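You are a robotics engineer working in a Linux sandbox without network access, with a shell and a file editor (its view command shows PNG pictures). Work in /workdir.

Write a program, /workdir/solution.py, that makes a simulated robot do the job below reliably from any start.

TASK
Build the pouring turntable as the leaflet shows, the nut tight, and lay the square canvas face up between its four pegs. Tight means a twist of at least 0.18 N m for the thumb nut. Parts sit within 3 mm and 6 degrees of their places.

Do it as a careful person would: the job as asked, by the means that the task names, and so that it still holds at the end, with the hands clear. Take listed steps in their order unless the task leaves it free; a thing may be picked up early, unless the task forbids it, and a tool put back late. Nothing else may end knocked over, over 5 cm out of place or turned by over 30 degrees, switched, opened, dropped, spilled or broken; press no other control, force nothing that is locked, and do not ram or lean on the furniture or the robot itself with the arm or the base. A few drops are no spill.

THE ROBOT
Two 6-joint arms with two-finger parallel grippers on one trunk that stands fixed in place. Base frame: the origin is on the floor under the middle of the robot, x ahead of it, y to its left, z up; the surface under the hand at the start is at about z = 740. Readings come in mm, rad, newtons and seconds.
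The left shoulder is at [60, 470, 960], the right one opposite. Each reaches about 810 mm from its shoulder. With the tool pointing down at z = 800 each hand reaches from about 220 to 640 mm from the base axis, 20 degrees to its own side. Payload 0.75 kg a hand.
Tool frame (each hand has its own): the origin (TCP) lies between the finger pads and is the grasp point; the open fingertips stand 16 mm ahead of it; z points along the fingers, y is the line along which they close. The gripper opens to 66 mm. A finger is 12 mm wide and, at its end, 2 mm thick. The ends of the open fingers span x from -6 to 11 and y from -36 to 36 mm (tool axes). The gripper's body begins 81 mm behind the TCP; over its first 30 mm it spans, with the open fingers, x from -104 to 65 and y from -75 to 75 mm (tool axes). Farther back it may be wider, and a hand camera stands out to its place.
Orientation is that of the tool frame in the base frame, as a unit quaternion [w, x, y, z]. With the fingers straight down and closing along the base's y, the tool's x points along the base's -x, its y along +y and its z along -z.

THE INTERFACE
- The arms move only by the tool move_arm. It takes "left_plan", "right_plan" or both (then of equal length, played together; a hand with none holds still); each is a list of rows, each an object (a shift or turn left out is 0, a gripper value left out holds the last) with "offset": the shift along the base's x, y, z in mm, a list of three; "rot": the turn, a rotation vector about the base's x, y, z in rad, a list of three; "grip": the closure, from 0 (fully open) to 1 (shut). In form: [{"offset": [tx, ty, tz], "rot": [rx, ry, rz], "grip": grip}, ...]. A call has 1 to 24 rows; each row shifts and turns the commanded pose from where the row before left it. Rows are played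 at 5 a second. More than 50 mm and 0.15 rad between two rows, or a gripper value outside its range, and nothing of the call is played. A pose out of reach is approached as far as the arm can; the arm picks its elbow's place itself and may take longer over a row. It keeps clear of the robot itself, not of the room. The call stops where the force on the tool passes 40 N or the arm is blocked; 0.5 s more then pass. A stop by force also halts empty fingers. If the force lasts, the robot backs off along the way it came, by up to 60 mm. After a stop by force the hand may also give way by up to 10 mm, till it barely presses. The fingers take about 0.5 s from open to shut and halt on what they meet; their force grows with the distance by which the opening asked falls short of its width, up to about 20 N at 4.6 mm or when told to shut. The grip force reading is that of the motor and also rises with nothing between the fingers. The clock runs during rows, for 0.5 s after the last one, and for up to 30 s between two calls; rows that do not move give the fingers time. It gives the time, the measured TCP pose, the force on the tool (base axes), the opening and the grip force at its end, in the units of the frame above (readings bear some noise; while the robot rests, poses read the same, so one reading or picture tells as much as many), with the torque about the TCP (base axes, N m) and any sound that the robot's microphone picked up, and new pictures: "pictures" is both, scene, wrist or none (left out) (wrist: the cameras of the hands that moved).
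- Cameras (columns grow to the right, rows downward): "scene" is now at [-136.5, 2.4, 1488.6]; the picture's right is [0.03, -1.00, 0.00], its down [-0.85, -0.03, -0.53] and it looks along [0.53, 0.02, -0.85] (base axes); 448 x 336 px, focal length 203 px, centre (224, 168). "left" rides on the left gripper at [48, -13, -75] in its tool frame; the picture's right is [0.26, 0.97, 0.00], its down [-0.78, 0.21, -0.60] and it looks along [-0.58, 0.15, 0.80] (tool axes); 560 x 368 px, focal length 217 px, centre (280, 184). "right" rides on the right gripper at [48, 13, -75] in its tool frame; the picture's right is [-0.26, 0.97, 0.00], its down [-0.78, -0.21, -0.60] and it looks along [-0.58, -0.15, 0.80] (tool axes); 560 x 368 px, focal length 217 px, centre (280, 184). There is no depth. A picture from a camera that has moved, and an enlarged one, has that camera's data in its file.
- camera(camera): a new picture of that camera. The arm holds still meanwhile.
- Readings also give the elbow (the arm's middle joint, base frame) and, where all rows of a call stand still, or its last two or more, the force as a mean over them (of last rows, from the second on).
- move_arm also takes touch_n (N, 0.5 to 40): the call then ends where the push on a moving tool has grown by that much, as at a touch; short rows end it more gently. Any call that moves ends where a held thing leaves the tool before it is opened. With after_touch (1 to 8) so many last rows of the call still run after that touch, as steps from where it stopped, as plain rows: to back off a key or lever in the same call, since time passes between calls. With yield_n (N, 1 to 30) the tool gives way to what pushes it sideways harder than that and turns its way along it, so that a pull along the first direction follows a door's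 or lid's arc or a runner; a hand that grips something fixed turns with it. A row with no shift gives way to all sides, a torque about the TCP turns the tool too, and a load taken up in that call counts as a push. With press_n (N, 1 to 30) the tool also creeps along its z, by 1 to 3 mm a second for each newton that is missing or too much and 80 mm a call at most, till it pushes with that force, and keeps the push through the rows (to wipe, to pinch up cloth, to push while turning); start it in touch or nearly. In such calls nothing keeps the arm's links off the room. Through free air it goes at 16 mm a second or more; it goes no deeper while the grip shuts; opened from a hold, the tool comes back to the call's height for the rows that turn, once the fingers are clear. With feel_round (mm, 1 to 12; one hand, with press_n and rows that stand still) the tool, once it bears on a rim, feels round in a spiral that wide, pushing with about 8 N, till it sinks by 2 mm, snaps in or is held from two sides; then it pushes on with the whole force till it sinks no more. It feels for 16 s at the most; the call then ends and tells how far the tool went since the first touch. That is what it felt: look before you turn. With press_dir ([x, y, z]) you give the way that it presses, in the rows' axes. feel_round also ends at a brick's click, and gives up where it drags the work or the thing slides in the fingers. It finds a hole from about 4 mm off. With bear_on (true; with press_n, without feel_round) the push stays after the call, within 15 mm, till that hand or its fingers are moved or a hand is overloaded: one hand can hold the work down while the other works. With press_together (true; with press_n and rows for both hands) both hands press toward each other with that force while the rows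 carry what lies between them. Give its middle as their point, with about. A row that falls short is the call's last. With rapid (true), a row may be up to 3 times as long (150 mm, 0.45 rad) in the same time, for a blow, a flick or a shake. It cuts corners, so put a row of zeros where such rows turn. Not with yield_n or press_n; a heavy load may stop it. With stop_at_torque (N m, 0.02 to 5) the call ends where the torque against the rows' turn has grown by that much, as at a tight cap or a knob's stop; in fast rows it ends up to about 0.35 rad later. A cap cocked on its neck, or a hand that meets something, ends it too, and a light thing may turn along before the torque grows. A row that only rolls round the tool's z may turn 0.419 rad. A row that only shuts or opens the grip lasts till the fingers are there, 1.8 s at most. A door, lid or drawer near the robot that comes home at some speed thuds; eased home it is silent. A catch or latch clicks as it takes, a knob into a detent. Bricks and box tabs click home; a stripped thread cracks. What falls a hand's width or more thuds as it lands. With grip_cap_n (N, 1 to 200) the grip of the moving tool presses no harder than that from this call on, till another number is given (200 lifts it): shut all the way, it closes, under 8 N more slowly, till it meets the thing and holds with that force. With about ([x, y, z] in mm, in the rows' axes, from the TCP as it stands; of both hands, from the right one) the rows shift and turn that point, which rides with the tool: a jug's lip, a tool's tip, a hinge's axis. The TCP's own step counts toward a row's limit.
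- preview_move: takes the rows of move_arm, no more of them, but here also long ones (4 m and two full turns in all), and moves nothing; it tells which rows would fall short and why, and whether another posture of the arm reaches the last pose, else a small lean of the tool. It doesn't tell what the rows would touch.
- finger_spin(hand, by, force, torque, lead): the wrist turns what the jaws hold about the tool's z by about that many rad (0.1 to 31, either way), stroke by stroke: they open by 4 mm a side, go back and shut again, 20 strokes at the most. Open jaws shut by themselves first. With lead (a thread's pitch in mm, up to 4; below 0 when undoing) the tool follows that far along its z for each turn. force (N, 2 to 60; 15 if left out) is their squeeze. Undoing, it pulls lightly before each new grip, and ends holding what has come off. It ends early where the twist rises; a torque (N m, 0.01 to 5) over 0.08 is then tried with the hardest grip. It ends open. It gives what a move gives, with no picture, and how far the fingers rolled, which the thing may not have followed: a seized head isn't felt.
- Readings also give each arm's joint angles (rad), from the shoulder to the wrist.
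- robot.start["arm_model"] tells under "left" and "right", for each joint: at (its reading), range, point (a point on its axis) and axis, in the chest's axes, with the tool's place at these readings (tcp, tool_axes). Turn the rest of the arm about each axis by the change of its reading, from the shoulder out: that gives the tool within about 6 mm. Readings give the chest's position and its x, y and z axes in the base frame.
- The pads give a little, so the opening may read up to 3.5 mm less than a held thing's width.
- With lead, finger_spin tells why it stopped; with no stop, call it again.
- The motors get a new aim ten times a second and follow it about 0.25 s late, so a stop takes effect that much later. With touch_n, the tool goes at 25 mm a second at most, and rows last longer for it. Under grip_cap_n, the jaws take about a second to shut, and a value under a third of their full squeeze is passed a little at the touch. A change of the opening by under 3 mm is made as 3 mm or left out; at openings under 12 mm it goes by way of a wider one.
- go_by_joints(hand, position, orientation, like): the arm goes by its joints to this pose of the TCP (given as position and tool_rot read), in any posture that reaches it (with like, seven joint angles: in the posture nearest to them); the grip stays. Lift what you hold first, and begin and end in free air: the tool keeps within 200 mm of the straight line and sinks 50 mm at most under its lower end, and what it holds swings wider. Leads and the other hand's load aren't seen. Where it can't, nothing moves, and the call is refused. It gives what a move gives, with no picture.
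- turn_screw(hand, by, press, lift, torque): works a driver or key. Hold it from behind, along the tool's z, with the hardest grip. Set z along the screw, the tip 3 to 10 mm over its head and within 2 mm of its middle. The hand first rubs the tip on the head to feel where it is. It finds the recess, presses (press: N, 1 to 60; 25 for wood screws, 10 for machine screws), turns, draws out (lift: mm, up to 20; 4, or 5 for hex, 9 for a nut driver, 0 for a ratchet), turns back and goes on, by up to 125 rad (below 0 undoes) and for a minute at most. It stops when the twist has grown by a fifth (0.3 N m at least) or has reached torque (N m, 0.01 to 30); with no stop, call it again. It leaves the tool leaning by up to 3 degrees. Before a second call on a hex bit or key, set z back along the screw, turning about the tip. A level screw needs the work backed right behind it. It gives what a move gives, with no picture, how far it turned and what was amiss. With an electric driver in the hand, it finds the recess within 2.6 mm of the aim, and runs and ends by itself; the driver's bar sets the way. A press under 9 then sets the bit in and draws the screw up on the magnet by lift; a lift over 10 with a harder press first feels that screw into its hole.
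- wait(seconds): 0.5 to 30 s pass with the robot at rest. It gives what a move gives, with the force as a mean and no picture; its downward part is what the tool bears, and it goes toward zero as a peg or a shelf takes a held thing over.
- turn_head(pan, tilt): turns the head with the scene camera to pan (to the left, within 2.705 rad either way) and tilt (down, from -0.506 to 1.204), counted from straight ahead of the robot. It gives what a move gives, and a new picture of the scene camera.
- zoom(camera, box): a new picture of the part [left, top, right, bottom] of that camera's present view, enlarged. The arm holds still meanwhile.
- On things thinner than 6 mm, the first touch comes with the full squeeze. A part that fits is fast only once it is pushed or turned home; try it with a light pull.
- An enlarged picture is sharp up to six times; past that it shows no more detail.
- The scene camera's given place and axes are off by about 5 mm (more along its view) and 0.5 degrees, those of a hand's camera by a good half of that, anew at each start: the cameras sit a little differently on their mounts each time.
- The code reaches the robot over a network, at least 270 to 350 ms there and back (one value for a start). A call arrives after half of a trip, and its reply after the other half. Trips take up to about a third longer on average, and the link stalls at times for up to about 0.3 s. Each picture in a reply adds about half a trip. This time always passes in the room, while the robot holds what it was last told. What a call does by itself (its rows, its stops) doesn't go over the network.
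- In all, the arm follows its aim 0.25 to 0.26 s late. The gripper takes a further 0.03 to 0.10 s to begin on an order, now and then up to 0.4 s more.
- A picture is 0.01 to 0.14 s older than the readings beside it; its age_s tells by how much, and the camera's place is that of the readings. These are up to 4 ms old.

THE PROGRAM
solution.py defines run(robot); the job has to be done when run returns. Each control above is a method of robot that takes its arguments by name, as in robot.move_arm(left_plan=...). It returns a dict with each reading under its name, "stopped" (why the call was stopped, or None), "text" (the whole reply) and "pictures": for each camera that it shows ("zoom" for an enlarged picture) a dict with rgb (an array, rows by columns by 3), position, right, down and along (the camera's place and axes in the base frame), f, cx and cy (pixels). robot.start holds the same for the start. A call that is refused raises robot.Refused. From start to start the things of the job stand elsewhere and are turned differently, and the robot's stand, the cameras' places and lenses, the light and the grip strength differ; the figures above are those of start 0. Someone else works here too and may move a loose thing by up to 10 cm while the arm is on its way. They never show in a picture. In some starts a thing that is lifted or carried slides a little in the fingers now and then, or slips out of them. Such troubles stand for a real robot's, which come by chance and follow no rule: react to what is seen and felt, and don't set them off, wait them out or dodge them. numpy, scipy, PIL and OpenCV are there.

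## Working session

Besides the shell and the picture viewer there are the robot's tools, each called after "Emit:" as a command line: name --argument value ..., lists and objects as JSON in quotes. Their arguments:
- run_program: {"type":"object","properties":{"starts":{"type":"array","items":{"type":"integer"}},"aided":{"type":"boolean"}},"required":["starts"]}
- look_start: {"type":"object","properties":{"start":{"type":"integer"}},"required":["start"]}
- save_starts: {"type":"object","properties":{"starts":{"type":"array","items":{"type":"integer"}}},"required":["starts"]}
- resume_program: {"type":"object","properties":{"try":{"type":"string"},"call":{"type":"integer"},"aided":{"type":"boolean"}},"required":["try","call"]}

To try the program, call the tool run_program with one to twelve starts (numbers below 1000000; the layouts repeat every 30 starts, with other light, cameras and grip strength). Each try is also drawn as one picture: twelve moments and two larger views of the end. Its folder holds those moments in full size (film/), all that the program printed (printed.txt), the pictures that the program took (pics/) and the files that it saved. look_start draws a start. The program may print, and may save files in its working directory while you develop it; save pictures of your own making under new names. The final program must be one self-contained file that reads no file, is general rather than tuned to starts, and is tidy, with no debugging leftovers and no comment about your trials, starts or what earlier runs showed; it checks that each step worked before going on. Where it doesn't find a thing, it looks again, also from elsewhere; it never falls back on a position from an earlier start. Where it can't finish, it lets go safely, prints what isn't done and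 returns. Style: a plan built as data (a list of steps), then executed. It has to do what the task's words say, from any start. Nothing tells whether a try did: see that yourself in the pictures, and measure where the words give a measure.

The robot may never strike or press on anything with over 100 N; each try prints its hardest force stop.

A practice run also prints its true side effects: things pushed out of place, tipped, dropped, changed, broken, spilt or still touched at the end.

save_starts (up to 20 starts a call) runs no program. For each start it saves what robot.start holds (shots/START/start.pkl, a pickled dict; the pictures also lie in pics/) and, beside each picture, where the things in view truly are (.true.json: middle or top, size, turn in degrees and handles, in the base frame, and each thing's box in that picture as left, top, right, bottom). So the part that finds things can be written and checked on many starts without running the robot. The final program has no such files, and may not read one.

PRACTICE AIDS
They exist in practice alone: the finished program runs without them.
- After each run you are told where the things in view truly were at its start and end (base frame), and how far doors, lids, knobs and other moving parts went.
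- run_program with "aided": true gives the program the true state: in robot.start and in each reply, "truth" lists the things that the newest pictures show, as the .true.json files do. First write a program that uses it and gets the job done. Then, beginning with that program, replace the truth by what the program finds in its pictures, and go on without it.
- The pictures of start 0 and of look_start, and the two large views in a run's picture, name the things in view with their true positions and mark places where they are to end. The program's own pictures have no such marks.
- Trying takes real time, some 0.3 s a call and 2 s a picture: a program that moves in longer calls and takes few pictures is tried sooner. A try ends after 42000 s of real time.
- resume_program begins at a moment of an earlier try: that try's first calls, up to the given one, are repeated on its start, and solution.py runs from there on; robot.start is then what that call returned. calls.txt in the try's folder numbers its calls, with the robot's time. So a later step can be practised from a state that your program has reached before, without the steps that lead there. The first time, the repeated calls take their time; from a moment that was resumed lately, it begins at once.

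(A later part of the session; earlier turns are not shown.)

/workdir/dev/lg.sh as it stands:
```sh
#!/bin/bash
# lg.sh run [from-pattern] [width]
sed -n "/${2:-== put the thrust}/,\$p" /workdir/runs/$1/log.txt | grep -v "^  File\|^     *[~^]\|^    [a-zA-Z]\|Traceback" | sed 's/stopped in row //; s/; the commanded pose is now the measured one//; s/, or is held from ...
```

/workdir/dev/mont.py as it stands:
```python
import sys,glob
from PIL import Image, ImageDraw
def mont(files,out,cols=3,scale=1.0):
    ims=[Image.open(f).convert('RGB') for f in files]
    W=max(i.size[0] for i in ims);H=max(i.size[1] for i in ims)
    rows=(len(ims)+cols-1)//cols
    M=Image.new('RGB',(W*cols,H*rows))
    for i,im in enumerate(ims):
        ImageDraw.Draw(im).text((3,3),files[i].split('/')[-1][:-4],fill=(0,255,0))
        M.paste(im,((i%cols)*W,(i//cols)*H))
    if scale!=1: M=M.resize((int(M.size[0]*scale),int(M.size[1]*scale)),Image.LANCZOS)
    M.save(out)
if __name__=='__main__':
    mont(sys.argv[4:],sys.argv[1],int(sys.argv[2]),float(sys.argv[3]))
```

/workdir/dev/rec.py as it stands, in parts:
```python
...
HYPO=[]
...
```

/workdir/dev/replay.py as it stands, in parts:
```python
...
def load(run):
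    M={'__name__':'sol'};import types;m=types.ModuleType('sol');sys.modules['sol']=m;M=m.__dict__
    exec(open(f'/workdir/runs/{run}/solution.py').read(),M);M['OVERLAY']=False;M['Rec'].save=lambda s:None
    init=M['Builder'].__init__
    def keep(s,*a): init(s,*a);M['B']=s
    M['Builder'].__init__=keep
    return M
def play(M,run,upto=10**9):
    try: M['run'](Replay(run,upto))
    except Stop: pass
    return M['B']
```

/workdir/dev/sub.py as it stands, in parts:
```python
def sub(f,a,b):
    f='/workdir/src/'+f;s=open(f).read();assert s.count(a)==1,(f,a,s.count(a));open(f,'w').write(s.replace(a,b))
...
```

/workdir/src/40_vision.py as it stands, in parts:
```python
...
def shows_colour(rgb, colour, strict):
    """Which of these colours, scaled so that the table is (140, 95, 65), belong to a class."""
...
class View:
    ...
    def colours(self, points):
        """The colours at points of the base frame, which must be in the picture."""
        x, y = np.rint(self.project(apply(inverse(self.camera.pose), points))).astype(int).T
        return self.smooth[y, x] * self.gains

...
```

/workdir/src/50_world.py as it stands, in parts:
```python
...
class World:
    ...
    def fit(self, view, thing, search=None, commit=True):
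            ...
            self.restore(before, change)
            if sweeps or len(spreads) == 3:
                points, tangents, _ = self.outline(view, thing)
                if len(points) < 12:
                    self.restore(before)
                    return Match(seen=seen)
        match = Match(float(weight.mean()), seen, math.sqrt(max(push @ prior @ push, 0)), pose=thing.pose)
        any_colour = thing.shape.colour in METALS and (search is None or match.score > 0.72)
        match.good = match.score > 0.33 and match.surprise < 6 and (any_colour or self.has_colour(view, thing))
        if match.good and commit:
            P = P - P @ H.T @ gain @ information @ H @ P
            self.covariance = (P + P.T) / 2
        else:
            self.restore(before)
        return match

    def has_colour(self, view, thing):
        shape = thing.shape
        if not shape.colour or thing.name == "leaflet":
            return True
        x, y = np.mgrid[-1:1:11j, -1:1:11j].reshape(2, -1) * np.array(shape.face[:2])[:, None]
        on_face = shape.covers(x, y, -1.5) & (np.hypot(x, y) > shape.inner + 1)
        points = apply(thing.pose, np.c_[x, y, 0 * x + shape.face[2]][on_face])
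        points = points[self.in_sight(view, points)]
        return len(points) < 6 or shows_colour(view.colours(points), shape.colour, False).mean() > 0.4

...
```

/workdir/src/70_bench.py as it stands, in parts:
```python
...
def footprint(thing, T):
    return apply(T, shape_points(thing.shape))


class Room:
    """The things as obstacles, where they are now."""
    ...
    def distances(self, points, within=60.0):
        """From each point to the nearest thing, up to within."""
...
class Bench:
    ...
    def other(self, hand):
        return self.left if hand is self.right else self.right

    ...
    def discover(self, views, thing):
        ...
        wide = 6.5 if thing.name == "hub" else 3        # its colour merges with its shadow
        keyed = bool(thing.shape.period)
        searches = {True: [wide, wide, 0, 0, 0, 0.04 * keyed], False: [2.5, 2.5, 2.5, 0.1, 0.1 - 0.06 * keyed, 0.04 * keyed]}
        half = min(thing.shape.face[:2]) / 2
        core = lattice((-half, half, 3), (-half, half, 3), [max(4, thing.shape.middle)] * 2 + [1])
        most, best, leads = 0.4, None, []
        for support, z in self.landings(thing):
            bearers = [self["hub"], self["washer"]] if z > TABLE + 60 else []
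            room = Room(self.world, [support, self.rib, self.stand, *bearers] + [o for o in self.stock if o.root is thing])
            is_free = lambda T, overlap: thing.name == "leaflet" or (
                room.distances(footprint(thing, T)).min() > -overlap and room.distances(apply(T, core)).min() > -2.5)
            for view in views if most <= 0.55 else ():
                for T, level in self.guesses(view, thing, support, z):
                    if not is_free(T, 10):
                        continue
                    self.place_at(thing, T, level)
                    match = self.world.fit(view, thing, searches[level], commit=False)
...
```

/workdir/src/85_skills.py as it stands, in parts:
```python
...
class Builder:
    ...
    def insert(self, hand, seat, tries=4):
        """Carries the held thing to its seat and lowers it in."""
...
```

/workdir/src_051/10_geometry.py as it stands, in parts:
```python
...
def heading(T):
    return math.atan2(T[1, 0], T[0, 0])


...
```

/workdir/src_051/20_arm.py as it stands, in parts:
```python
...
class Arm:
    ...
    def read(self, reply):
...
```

```bash
cd /workdir && sed -n 1,66p runs/057_start60/log.txt | cut -c1-220; cat dev/rec.py
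```

```text
== find the parts 
#6 pic4 scene: 
#6 pic4 scene: 
#6 pic4 scene: 
  merit 0.9 tilt 0
  discover canvas [428. 326. 780.] (4.4,-1.3,0.5)
  merit 0.68 tilt 0
  discover foot [439.  85. 740.] (3.5,-2.7,-0.0)
  merit 0.81 tilt 0
  discover leaflet [617. 139. 740.] 
  merit 0.84 tilt 0
  discover blue arm [ 272. -110.  740.] (-0.6,-1.6,-0.0) (0, 0):0.84
  discover pink arm None  
  merit 0.83 tilt 0
  discover peg block [ 345. -215.  740.] (-3.1,-1.0,0.0)
  merit 0.89 tilt 0
  discover washer board [ 464. -168.  740.] (-2.7,-2.7,-4.0)
  merit 0.74 tilt 0
  discover hub [246. 301. 740.] (0.7,0.2,0.5) (0, 0):0.74 (0, 2):0.48 (0, 3):0.51
  merit 0.88 tilt 0
  discover bearing [266.  98. 740.] (-1.1,0.1,0.5) (0, 0):0.88
  merit 0.71 tilt 0
  discover peg [ 361. -134.  744.] (-2.3,-1.1,-0.0) (4, 0):0.71
  merit 0.7 tilt 0
  discover peg [ 339. -242.  744.] (-4.2,-1.3,-0.0) (4, 0):0.70
  merit 0.7 tilt 0
  discover peg [ 350. -189.  744.] (-2.6,-1.6,-0.0) (4, 0):0.70
  merit 0.69 tilt 0
  discover peg [ 329. -297.  744.] (-4.0,-1.8,-0.0) (4, 0):0.69
  merit 0.74 tilt 0
  discover nut [ 471. -193.  748.] (-2.6,-3.9,0.5) (8, 0):0.74
  merit 0.73 tilt 0
  discover washer [ 458. -140.  756.] (-1.0,-3.5,-0.0) (16, 0):0.73
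#8 pic5 left: foot 0.75/0.6(-1.5,-3.6,0.0)
  discover pink arm None  
#11 pic6 left: 
  discover pink arm None  
#14 pic7 left: foot 0.72/0.3(-1.2,-3.0,0.1)
  discover pink arm None  
#17 pic8 right: foot 0.79/1.2(-0.8,-2.3,0.3)
  discover pink arm None  (0, 0):0.20!
#20 pic9 right: 
  discover pink arm None  (0, 0):0.84
#23 pic10 right: 
  discover pink arm None  (0, 0):0.48
  lead pink arm [ 228. -306.  740.]
#26 pic11 right: 
  discover pink arm None  (0, 0):0.37
  lead pink arm [ 198. -198.  740.]
#29 pic13 right: 
  discover pink arm None  (0, 0):0.22
  lead pink arm [ 204. -216.  740.]
#32 pic15 right: 
  discover pink arm None  (0, 0):0.18
  lead pink arm [ 213. -303.  740.]
#35 pic17 right: 
  discover pink arm None  (0, 0):0.38
#40 pic19 left: foot 0.67/1.0(-0.1,-2.4,0.3)
  discover pink arm None  
#42 pic20 left: foot 0.72/0.4(-0.2,-2.4,0.3)
  discover pink arm None  
#44 pic21 left: foot 0.68/0.5(-0.2,-2.0,0.3)
  discover pink arm None  (0, 0):0.45
  lead pink arm [ 201. -195.  740.]
#47 pic22 right: 
  discover pink arm None  (0, 0):0.02

# ---- development recorder
import pickle as _pickle, time as _time
np.set_printoptions(linewidth=200,suppress=True,precision=2)
LOG=[]
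def dlog(*a): LOG.append(' '.join(str(x) for x in a))
NAMES={'spindle foot':'foot','square blank canvas':'canvas','blue cross arm':'blue arm','pink cross arm':'pink arm','peg block':'peg block','washer board':'washer board','turntable hub':'hub','thrust bearing':'bearing','canvas peg':'peg','steel washer':'washer','thumb nut':'nut','canvas stand block':'stand'}
class Rec:
    def __init__(s,robot):
        s._r=robot; s.start=robot.start; s.Refused=robot.Refused; s.log=[('start',{},robot.start)]; s.truth=[]; s.pics=0
        global REC; REC=s
    def __getattr__(s,name):
        def f(**kw):
            r=getattr(s._r,name)(**kw)
            if r.get('pictures'): s.truth=r.get('truth') or []; s.pics+=1
            s.log.append((name,kw,{k:(v if k!='pictures' else {c:{a:b for a,b in p.items() if a!='rgb'} for c,p in v.items()}) for k,v in r.items()}))
            if r.get('stopped'): dlog(f'#{len(s.log)-1} STOPPED',r['stopped'])
            return r
        return f
    def save(s):
        _pickle.dump(s.log,open('log.pkl','wb'));open('log.txt','w').write('\n'.join(LOG)+'\n')
def _err(th):
    tr=REC.truth
    if isinstance(tr,dict): tr=tr.get('things',[])
    c=apply(th.pose,[0,0,th.shape.height/2])
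    d=[c-np.array(t['centre']) for t in tr if NAMES.get(t['name'])==th.name]
    if not d: return ''
    return '(%.1f,%.1f,%.1f)'%tuple(min(d,key=np.linalg.norm))
_study=Bench.study
def study(self,view,wanted=()):
    m=_study(self,view,wanted)
    dlog(f'#{len(REC.log)-1} pic{REC.pics} {view.camera.name}:',', '.join(f"{'*' if t in wanted else ''}{t.name}{'' if x else '!'} {x.score:.2f}/{x.surprise:.1f}{_err(t) if t in wanted or t.name=='foot' else ''}" for t,x in m.items() if t in wanted or (x.seen and (not x or x.surprise>3 or t.name=='foot'))))
    if OVERLAY: overlay(self.world,view,f'ov{REC.pics:03d}.jpg')
    return m
Bench.study=study
_discover=Bench.discover
def discover(self,views,thing):
    _discover(self,views,thing)
    dlog('  discover',thing.name,thing.pose[:3,3].round() if thing.known else None,_err(thing) if thing.known else '')
Bench.discover=discover
OVERLAY=True
def overlay(w,view,file):
    im=view.rgb.astype(np.uint8).copy()
    for t in w.things:
        if not t.known or not t.shape.edges: continue
        P,T,seen=w.outline(view,t)
        if len(P)<2: continue
        u,n,_,_=w.linearise(view,inverse(view.camera.pose)@t.pose,P,T);d,ww=view.nearest_edges(u,n,1.2)
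        for a,b in zip(u,ww): cv2.circle(im,(int(round(a[0])),int(round(a[1]))),0,(0,255,0) if b>.25 else (255,0,0),-1)
    cv2.imwrite(file,im[...,::-1],[cv2.IMWRITE_JPEG_QUALITY,95,cv2.IMWRITE_JPEG_SAMPLING_FACTOR,cv2.IMWRITE_JPEG_SAMPLING_FACTOR_444])
def tr(*names):
    t=REC.truth
    if isinstance(t,dict): t=t.get('things',[])
    return ' '.join(f"{NAMES.get(x['name'])}:{[round(c) for c in x['centre']]} y{x['yaw']:.0f} t{x.get('tilt',0)}" for x in t if NAMES.get(x['name']) in names)
HYPO=[]
_discover2=Bench.discover
def discover2(self,views,thing):
    HYPO.clear();_discover2(self,views,thing)
    if thing.shape.rests:
        groups={}
        for n,m,g,l,z,T in HYPO:
            if T is not None:
                k=(round(z-TABLE),0 if l else round(tilt(T)/0.75))
                if m>groups.get(k,(0,))[0]: groups[k]=(m,g,T)
        LOG[-1]+=' '+' '.join(f'{k}:{m:.2f}{"" if g else "!"}' for k,(m,g,T) in groups.items())
Bench.discover=discover2
```

```bash
cd /workdir && python3 dev/mont.py /tmp/m.png 3 1.0 runs/057_start60/ov008.jpg runs/057_start60/ov009.jpg runs/057_start60/ov010.jpg runs/057_start60/ov011.jpg runs/057_start60/ov013.jpg runs/057_start60/ov068.jpg; cat dev/replay.py
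```

```text
"""exact replay: M=load(run) gives the module dict of that run's solution; play(M,run,upto) runs it till call upto."""
import sys,pickle,glob,os,numpy as np
from PIL import Image
class Stop(BaseException): pass
class Replay:
    class Refused(Exception): pass
    def __init__(s,run,upto=10**9):
        s.dir=os.path.abspath(f'/workdir/runs/{run}');s.log=pickle.load(open(s.dir+'/log.pkl','rb'));s.i=0;s.upto=upto;s.start=s.log[0][2]
    def pic(s,i):
        k=sum(len(r.get('pictures') or ()) for _,_,r in s.log[1:i])
        f=sorted((f for f in glob.glob(f'{s.dir}/pics/*.png') if '/000_' not in f),key=lambda f:int(f.split('/')[-1].split('_')[0]))
        return np.array(Image.open(f[k]).convert('RGB'))
    def __getattr__(s,name):
        def f(**kw):
            s.i+=1
            if s.i>s.upto or s.i>=len(s.log): raise Stop
            n,k,r=s.log[s.i];assert n==name,(s.i,n,name)
            r=dict(r);r['pictures']={c:dict(p,rgb=s.pic(s.i)) for c,p in r.get('pictures',{}).items()}
            return r
        return f
def load(run):
    M={'__name__':'sol'};import types;m=types.ModuleType('sol');sys.modules['sol']=m;M=m.__dict__
    exec(open(f'/workdir/runs/{run}/solution.py').read(),M);M['OVERLAY']=False;M['Rec'].save=lambda s:None
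    init=M['Builder'].__init__
    def keep(s,*a): init(s,*a);M['B']=s
    M['Builder'].__init__=keep
    return M
def play(M,run,upto=10**9):
    try: M['run'](Replay(run,upto))
    except Stop: pass
    return M['B']
```

View /tmp/m.png

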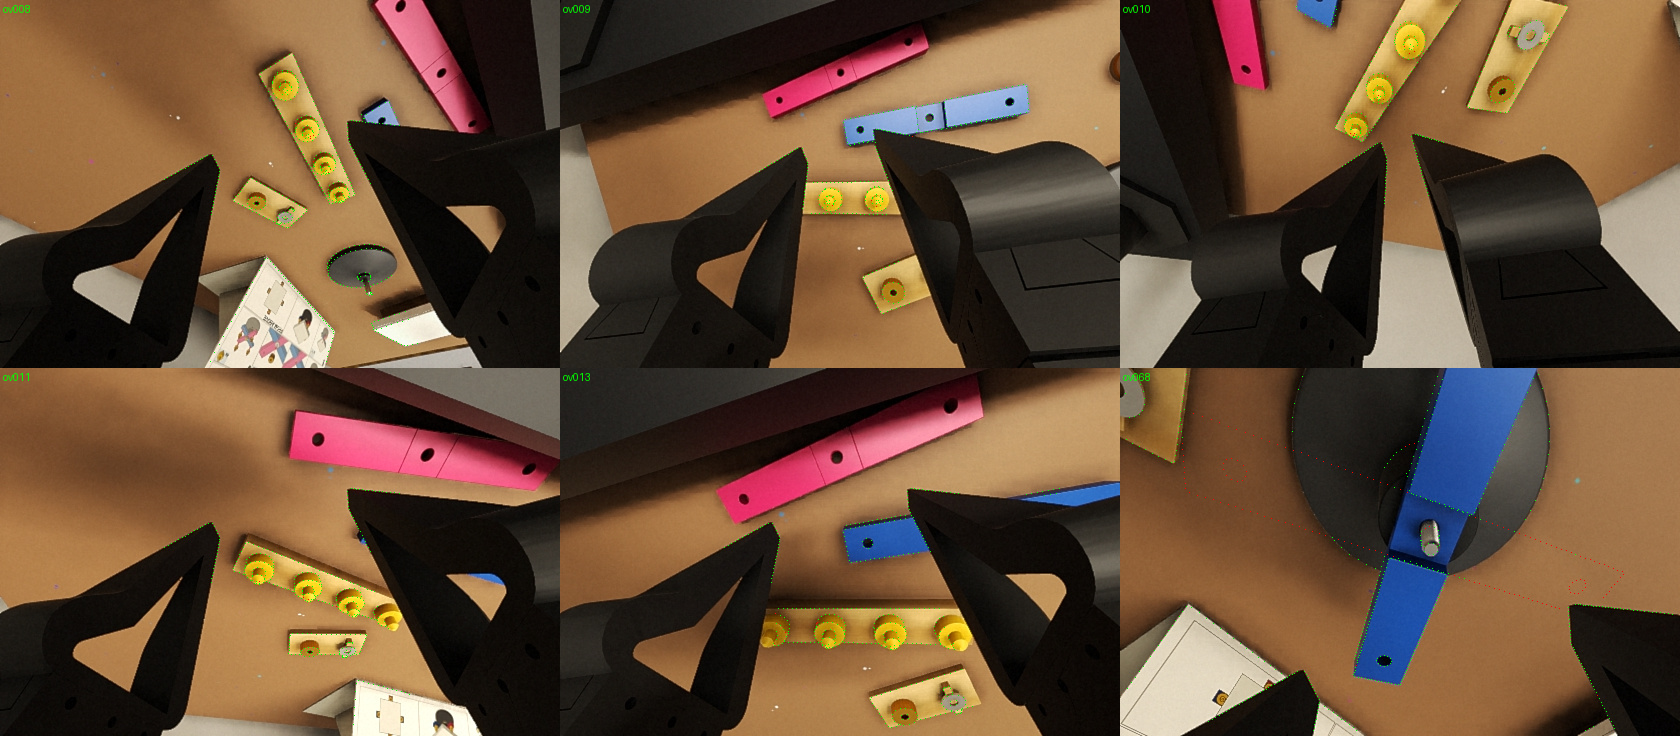

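```bash
cd /workdir && grep -n "deck" src/*.py | head; cat > /tmp/r.py <<'E'
import sys; sys.path.insert(0,'/workdir/dev')
from replay import *
M=load('057_start60'); B=play(M,'057_start60',20); b=B.bench
globals().update({k:M[k] for k in M if not k.startswith('__')})
for h in HYPO: print(h[0],round(h[1],2),h[2],h[3],h[5][:3,3] if h[5] is not None else None, heading(h[5]) if h[5] is not None else 0)
th=b['pink arm']
T=max(HYPO,key=lambda h:h[1])[5]
for o in b.world.things:
    if o.known:
        d=Room(b.world,[x for x in b.world.things if x is not o]).distances(footprint(th,T)).min()
        if d<20: print(o.name,d)
E
python3 /tmp/r.py; sed -n 20,110p src/30_shapes.py
```

```text
src/30_shapes.py:172:    "deck": Shape([], [box(-400, 178, -700, 700, 0, 96)], face=(2000, 2000, 0)),
src/70_bench.py:54:        return min(spare.min(), SHAPES["deck"].solids[0].distance(as_read).min() - 3)
src/70_bench.py:66:        self.deck, self.stand, self.rib, self.stud = (Thing(self.world, name, SHAPES[name])
src/70_bench.py:67:                                                      for name in ("deck", "stand", "rib", "stud"))
src/70_bench.py:68:        self.world.put(self.deck, None, shift(z=TABLE), np.zeros(6))
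cpu 17
pink arm 0.84 True True [ 197.23 -199.8   740.02] 1.7096536031169078
pink arm 0.15 False True [ 292.44 -284.55  740.  ] 3.129239008542154
deck -8.839628565883174
    a: tuple
    b: tuple

    @property
    def length(self):
        return math.dist(self.a, self.b)

    def sample(self, s, eye):
        along = np.subtract(self.b, self.a)
        return self.a + np.outer(s, along), np.tile(along / self.length, (len(s), 1))


@dataclass
class Cylinder:
    """An upright cylinder; as an edge, its two flanks."""
    radius: float
    low: float
    high: float

    @property
    def length(self):
        return 2 * (self.high - self.low)

    def sample(self, s, eye):
        half = math.acos(min(1.0, self.radius / max(math.hypot(eye[0], eye[1]), 1e-6)))
        angle = math.atan2(eye[1], eye[0]) + half * (-1.0) ** np.arange(len(s))
        points = np.c_[self.radius * np.cos(angle), self.radius * np.sin(angle),
                       self.low + s * (self.high - self.low)]
        return points, np.tile([0, 0, 1.0], (len(s), 1))

    def hides(self, points, rays, grow):
        with np.errstate(all="ignore"):
            a, b = ((z - points[:, 2]) / rays[:, 2] for z in (self.low - grow, self.high + grow))
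            rr, rp = (rays[:, :2] ** 2).sum(1), (rays[:, :2] * points[:, :2]).sum(1)
            root = np.sqrt(rp ** 2 - rr * ((points[:, :2] ** 2).sum(1) - (self.radius + grow) ** 2))
            enter = np.maximum(np.minimum(a, b), (-rp - root) / rr)
            leave = np.minimum(np.maximum(a, b), (-rp + root) / rr)
            return np.maximum(enter, 0) < np.minimum(leave, 1)

    def distance(self, points):
        out = np.c_[np.hypot(points[:, 0], points[:, 1]) - self.radius,
                    np.maximum(self.low - points[:, 2], points[:, 2] - self.high)]
        return np.linalg.norm(np.maximum(out, 0), axis=1) + np.minimum(out.max(1), 0)


class Convex:
    """The points p with normal . p <= offset for each of its faces."""

    def __init__(self, faces):
        faces = np.array(faces, float)
        faces /= np.linalg.norm(faces[:, :3], axis=1)[:, None]
        self.normals, self.offsets = faces[:, :3], faces[:, 3]

    def hides(self, points, rays, grow):
        rate = rays @ self.normals.T
        rate[np.abs(rate) < 1e-9] = 1e-9
        cross = (self.offsets + grow - points @ self.normals.T) / rate
        return np.where(rate < 0, cross, 0).max(1).clip(0) < np.where(rate > 0, cross, 1).min(1).clip(None, 1)

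    def distance(self, points):
        return (points @ self.normals.T - self.offsets).max(1)


def box(x0, x1, y0, y1, z0, z1):
    return Convex([(-1, 0, 0, -x0), (1, 0, 0, x1), (0, -1, 0, -y0), (0, 1, 0, y1),
                   (0, 0, -1, -z0), (0, 0, 1, z1)])


def rectangle(x0, x1, y0, y1, z):
    corners = [(x0, y0, z), (x1, y0, z), (x1, y1, z), (x0, y1, z), (x0, y0, z)]
    return [Line(a, b) for a, b in itertools.pairwise(corners)]


@dataclass
class Shape:
    """A thing in its own frame, whose origin lies in the middle of its underside."""
    edges: list
    solids: list
    colour: str = ""
    face: tuple = ()        # the face that shows the colour: half length, half width, height
    inner: float = 0.0      # within this radius that face shows something else
    period: float = 0.0     # the turn after which it looks the same; 0 for a round thing
    height: float = 0.0
    rests: tuple = ()       # the tilts at which it may lie when it has fallen
    reverse: str = ""       # the shape that it has the look of when it is upside down

    @property
    def radius(self):
        return math.hypot(*self.face[:2]) if self.period else self.face[0]

    @property
```

```bash
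cd /workdir && cat > /tmp/r.py <<'E'
import sys; sys.path.insert(0,'/workdir/dev')
from replay import *
run=sys.argv[1]
M=load(run)
fit=M['World'].fit; g=M['Builder'].gauge; L=[]
def f(s,view,thing,search=None,commit=True):
    m=fit(s,view,thing,search,commit); L.append((thing.name,m)); return m
M['World'].fit=f
def gauge(s,hand,thing,seat,yaws):
    h=g(s,hand,thing,seat,yaws); m=L[-1][1]; print(run,thing.name,h and round(h,1),'seen %.2f score %.2f'%(m.seen,m.score),flush=True); return h
M['Builder'].gauge=gauge
play(M,run)
E
(python3 /tmp/r.py 057_start60 | grep seen) & (python3 /tmp/r.py 057_start61 | grep seen); wait; dev/lg.sh 057_start64 "== put the pink" 200 | head -120
```

```text
057_start61 bearing 0.1 seen 0.85 score 0.88
057_start61 hub -0.6 seen 1.00 score 0.59
057_start60 bearing -0.8 seen 0.90 score 0.83
057_start60 hub -0.8 seen 1.00 score 0.74
057_start60 blue arm -0.3 seen 0.79 score 0.80
057_start60 pink arm -1.9 seen 0.75 score 0.59
057_start60 washer -5.8 seen 0.90 score 0.83
== put the pink arm across it pink arm
#148 pic36 right: foot 0.68/0.5(-1.2,-2.8,0.3), washer board! 0.85/0.7
  merit 0.41 tilt 0
  discover pink arm [210. -73. 740.] (10.9,98.5,-0.1) (0, 0):0.53
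drag right [  52.05 -130.      0.  ]
#152 pic38 right: *pink arm! 0.37/1.0(11.0,98.5,-0.1)
#153 pic39 right: *pink arm! 0.32/1.3(11.1,98.5,-0.1)
  discover pink arm None  (0, 0):0.36
!! TROUBLE the pink arm is not where it should be
== recover
#161 pic43 scene: foot 0.74/0.9(-1.0,-2.5,0.3)
#161 pic43 scene: foot 0.73/1.0(-1.0,-2.4,0.3)
#161 pic43 scene: foot 0.67/0.1(-1.0,-2.5,0.3)
  discover pink arm None  
  lead pink arm [210. -73. 740.]
#164 pic44 right: foot 0.70/0.4(-1.0,-2.5,0.3), washer board! 0.85/0.7
  discover pink arm None  (0, 0):0.53
  lead pink arm [ 201. -123.  740.]
#168 pic46 right: foot 0.53/0.7(-1.2,-2.6,0.3)
  discover pink arm None  (0, 0):0.72
  lead pink arm [ 198. -174.  740.]
#172 pic48 right: foot 0.48/0.7(-1.2,-2.6,0.3)
  merit 0.46 tilt 0
  discover pink arm [210. -73. 740.] (11.0,98.0,-0.0) (0, 0):0.81
== put the pink arm across it pink arm
drag right [  52.03 -130.      0.  ]
#177 pic50 right: *pink arm 0.51/0.9(11.1,98.3,0.0)
#180 pic51 right: *pink arm 0.54/0.5(11.1,98.3,0.0)
   left [0.6  0.51 0.16]
#189 pic52 right: *pink arm 0.54/3.0(38.7,85.4,0.1)
move pink arm right 0.98 lean 0.0
#192 pic53 right: foot 0.64/0.8(-0.2,-2.5,0.3), *pink arm! 0.15/0.3(38.6,85.3,0.1)
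#193 pic54 right: *pink arm! 0.13/0.4(38.5,85.3,0.0)
  discover pink arm None  
!! TROUBLE the pink arm is not where it should be
== recover
#201 pic58 scene: foot 0.74/0.9(-0.2,-2.4,0.3)
#201 pic58 scene: foot 0.73/0.9(-0.2,-2.3,0.3)
#201 pic58 scene: foot 0.66/0.2(-0.2,-2.3,0.3)
  discover pink arm None  (0, 0):0.63
  lead pink arm [ 261. -200.  740.]
#204 pic59 right: foot 0.42/0.8(-0.1,-2.4,0.3)
  discover pink arm None  (0, 0):0.79
  lead pink arm [ 222. -288.  740.]
#207 pic61 right: peg block! 0.88/0.4
  merit 0.43 tilt 0
  discover pink arm [ 261. -199.  740.] (38.6,85.6,-0.1) (0, 0):0.81
== put the pink arm across it pink arm
#211 pic63 right: 
  discover pink arm None  (0, 0):0.74
!! TROUBLE no pink arm is to be found
== recover
#220 pic68 scene: foot 0.74/0.9(-0.1,-2.1,0.3)
#220 pic68 scene: foot 0.73/1.0(-0.1,-2.1,0.3)
#220 pic68 scene: foot 0.67/0.3(-0.1,-2.1,0.3)
  discover pink arm None  (0, 0):0.43
  lead pink arm [ 222. -285.  747.]
#222 pic69 right: peg block! 0.89/0.5
  merit 0.4 tilt 0
  discover pink arm [ 263. -193.  740.] (41.0,91.8,-0.0) (0, 0):0.80
== put the pink arm across it pink arm
#227 pic71 right: foot 0.64/0.8(-0.3,-2.0,0.3)
  merit 0.51 tilt 10
  discover pink arm [ 227. -291.  758.] (4.4,-4.8,17.4) (0, 0):0.66 (0, 1):0.19!
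drag right [35.64  0.    0.  ]
#232 pic73 right: *pink arm 0.63/3.6(2.7,-4.5,16.4)
#237 pic74 right: *pink arm 0.46/2.1(2.7,-4.4,16.5)
   left [ 0.31  0.32 -0.72]
#247 pic75 right: *pink arm! 0.52/0.6(37.6,-4.1,16.5)
#248 pic76 right: *pink arm! 0.47/0.6(37.6,-4.1,16.5)
  merit 0.75 tilt 4
  discover pink arm [ 225. -287.  742.] (2.6,-2.3,1.9) (0, 0):0.79
!! TROUBLE the pink arm is not where it should be
== recover
#256 pic80 scene: foot 0.74/0.9(-0.1,-1.1,0.3)
#256 pic80 scene: foot 0.73/1.0(-0.1,-1.1,0.3)
#256 pic80 scene: foot 0.67/0.3(-0.1,-1.1,0.3)
== put the pink arm across it pink arm
drag right [37.67  0.    0.  ]
#258 pic81 right: *pink arm 0.81/1.0(2.5,-2.2,1.8)
#261 pic82 right: *pink arm 0.79/1.0(2.6,-2.2,1.7)
   left [0.47 0.57 1.36]
#273 pic83 right: *pink arm 0.84/0.7(2.4,-1.7,1.7)
move pink arm right 0.62 lean 0.15
#276 pic84 right: foot 0.49/0.3(-0.0,-1.1,0.3), *pink arm 0.83/1.7(1.1,-1.5,0.7)
#281 pic85 right: *pink arm 0.82/1.0(0.9,-1.6,0.5)
   left [-0.23 -0.25  0.41]
#291 pic86 right: *foot 0.56/1.1(-0.2,-1.3,0.3), *blue arm 0.86/0.7(0.6,-2.2,0.1), *pink arm 0.78/2.3(-0.5,-1.8,0.5)
#293 pic87 right: *foot 0.54/0.5(-0.2,-1.4,0.3), *blue arm 0.83/0.3(0.6,-2.3,0.1), *pink arm 0.80/0.5(0.4,-1.8,0.3)
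   lower 2 | 15.9 e0.4 F2 | 14.6 e0.8 F3 | 13.3 e0.8 F4 | 13.1 e0.9 F5
#301 STOPPED 1 (right hand): it sank and bears again
   felt [ 0.47 -0.78  5.9 ]
   lower 2 | 5.4 e0.3 F2 | 4.4 e1.3 F8
#306 pic88 right: *foot 0.65/0.6(-0.2,-1.3,0.3), *blue arm 0.86/2.7(-0.2,-1.9,0.1), *pink arm 0.77/1.3(0.4,-1.8,0.2)
#309 pic89 right: *foot 0.54/0.3(-0.1,-1.3,0.3), *blue arm 0.84/1.8(-0.1,-1.9,0.1), *pink arm 0.80/0.4(0.3,-2.2,0.5)
   lower 1 | 15.1 e0.5 F3 | 15.0 e0.7 F6
#317 STOPPED 1 (right hand): it sank and bears again
   felt [-0.15  0.41 -0.45]
   lower 1
#319 pic90 right: *foot! 0.00/0.0(-0.1,-1.2,0.3), *blue arm 0.85/2.1(-0.1,-2.8,0.1), *pink arm 0.81/1.2(0.4,-1.7,0.1)
   miss [0.18 0.52 0.03]
#323 pic91 right: *foot 0.62/0.6(-0.2,-1.3,0.3), *blue arm 0.87/1.3(-0.2,-2.8,0.1)
#324 pic92 right: foot 0.64/0.6(-0.4,-1.1,0.3), *pink arm 0.81/0.5(-0.8,-1.4,0.0)
   gauge pink arm [0.81 0.81 0.71 0.68 0.68 0.49] [ 0.19  0.29 -0.26] (-0.9,-1.5,-0.2)
== put the washer on the stud washer
move washer right 0.72 lean 0.3
#327 pic93 right: *washer 0.85/0.8(-0.1,-1.3,0.0)
#331 pic94 right: *washer 0.86/0.7(-0.2,-1.2,0.1)
   left [ 0.55  0.51 -0.62]
#337 pic95 right: *foot 0.71/0.7(-0.5,-0.9,0.3), *hub 0.58/1.7(-0.2,-1.7,0.6), *washer 0.86/0.8(0.3,-1.7,0.2)
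#339 pic96 right: blue arm 0.67/3.9, *foot 0.73/0.3(-0.3,-0.8,0.3), *hub 0.40/1.1(-0.0,-1.6,0.6), *washer 0.85/0.3(-0.0,-1.8,0.4)
   lower 4 | 9.8 e0.8 F4 | 7.7 e0.5 F4 | 7.6 e0.4 F8
#348 pic97 right: pink arm 0.75/3.8, *foot 0.71/0.5(-0.3,-0.8,0.3), *hub! 0.20/0.6(0.0,-1.6,0.6), *washer 0.86/0.3(0.1,-1.9,0.3)
   miss [0.05 0.52 8.23]
#352 pic98 right: *foot 0.74/0.3(-0.4,-0.7,0.3), *hub 0.41/0.5(-0.0,-1.5,0.6)
#353 pic99 right: *washer 0.80/0.4(-0.3,-2.0,1.1)
   gauge washer [0.8 0.8 0.8 0. ] [-0.06 -0.24  0.7 ] (-0.1,-1.8,0.8)
== set the thumb nut on the stud nut
move nut right 1.57 lean 0.0
#356 pic100 right: *nut 0.68/0.2(0.8,-1.6,0.5)
```

```bash
cd /workdir && python3 - <<'E'
exec(open('/workdir/dev/sub.py').read())
sub('70_bench.py','''            room = Room(self.world, [support, self.rib, self.stand, *bearers] + [o for o in self.stock if o.root is thing])''',
'''            room = Room(self.world, [support, self.rib, self.stand, self.deck, *bearers]
                        + [other for other in self.stock if other.root is thing])''')
sub('50_world.py','''match.surprise < 6 and (any_colour or self.has_colour(view, thing))''','''match.surprise < 6 and (any_colour or self.has_colour(view, thing, search is None))''')
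sub('50_world.py','''    def has_colour(self, view, thing):
''','''    def has_colour(self, view, thing, if_hidden):
        """Whether the thing's face shows its colour; if_hidden is the answer where that face is out of sight."""
''')
sub('50_world.py','''        return len(points) < 6 or shows_colour(view.colours(points), shape.colour, False).mean() > 0.4''',
'''        return if_hidden if len(points) < 6 else shows_colour(view.colours(points), shape.colour, False).mean() > 0.4''')
E
grep -n "has_colour" src/*.py; grep -n "^==\|TROUBLE" runs/057_start73/log.txt | head -80; sed -n 1,140p runs/057_start73/log.txt | grep -i "bearing" | cut -c1-160 | head -70
```

```text
src/50_world.py:279:        match.good = match.score > 0.33 and match.surprise < 6 and (any_colour or self.has_colour(view, thing, search is None))
src/50_world.py:287:    def has_colour(self, view, thing, if_hidden):
1:== find the parts 
46:== put the thrust bearing on the spindle bearing
49:!! TROUBLE no bearing is to be found
50:== recover
67:== put the thrust bearing on the spindle bearing
83:== put the hub on the spindle hub
99:== slide the foot within reach of both hands 
108:== put the blue arm on the stud blue arm
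121:== put the pink arm across it pink arm
142:== put the washer on the stud washer
147:!! TROUBLE the washer is not where it should be
148:== recover
154:== put the washer on the stud washer
170:== set the thumb nut on the stud nut
196:== screw the thumb nut tight nut
229:== put a peg into the first hole of the blue arm peg
246:== put a peg into the second hole of the blue arm peg
260:== put a peg into the first hole of the pink arm peg
274:== put a peg into the second hole of the pink arm peg
282:!! TROUBLE the peg cannot be passed to the other hand
283:== recover
287:== put a peg into the second hole of the pink arm peg
288:!! TROUBLE the peg cannot be passed to the other hand
289:== recover
296:== put a peg into the second hole of the pink arm peg
304:!! TROUBLE the peg cannot be passed to the other hand
305:== recover
312:== put a peg into the second hole of the pink arm peg
320:!! TROUBLE the peg cannot be passed to the other hand
321:== recover
328:== put a peg into the second hole of the pink arm peg
336:!! TROUBLE the peg cannot be passed to the other hand
337:== recover
344:== put a peg into the second hole of the pink arm peg
366:== lay the canvas between the pegs canvas
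  discover bearing [468. -88. 740.]  (0, 0):0.44
== put the thrust bearing on the spindle bearing
  discover bearing None  (0, 0):0.36
!! TROUBLE no bearing is to be found
  discover bearing None  (0, 0):0.21
  lead bearing [472. -88. 740.]
  discover bearing None  (0, 0):0.34
  discover bearing None  
  discover bearing None  
  discover bearing None  
  discover bearing [383. 410. 740.] (1.6,0.3,0.5) (0, 0):0.74
== put the thrust bearing on the spindle bearing
  discover bearing [383. 410. 740.] (1.9,0.3,0.7) (0, 0):0.87
move bearing left 1.36 lean 0.3
#56 pic25 left: *bearing 0.84/1.1(1.1,0.3,0.8)
#59 pic26 left: *bearing 0.85/0.5(1.5,0.4,0.9)
#68 pic27 left: hub! 0.00/0.0, *foot 0.65/1.2(1.2,0.3,0.2), *bearing 0.82/0.9(0.7,0.2,1.1)
#71 pic28 left: *foot 0.65/0.9(1.3,0.3,0.2), *bearing 0.82/0.5(1.1,0.6,0.5)
#86 pic29 left: *foot 0.70/1.0(1.2,0.4,0.2), *bearing 0.83/0.7(1.7,0.1,0.7)
#92 pic31 left: foot 0.68/1.5(1.1,0.3,0.2), *bearing 0.86/1.2(1.6,0.1,0.6)
   gauge bearing [0.87 0.87 0.87 0.87 0.66 0.   0.   0.   0.   0.   0.   0.  ] [ 0.31 -0.12  0.47] (1.5,0.2,0.2)
```

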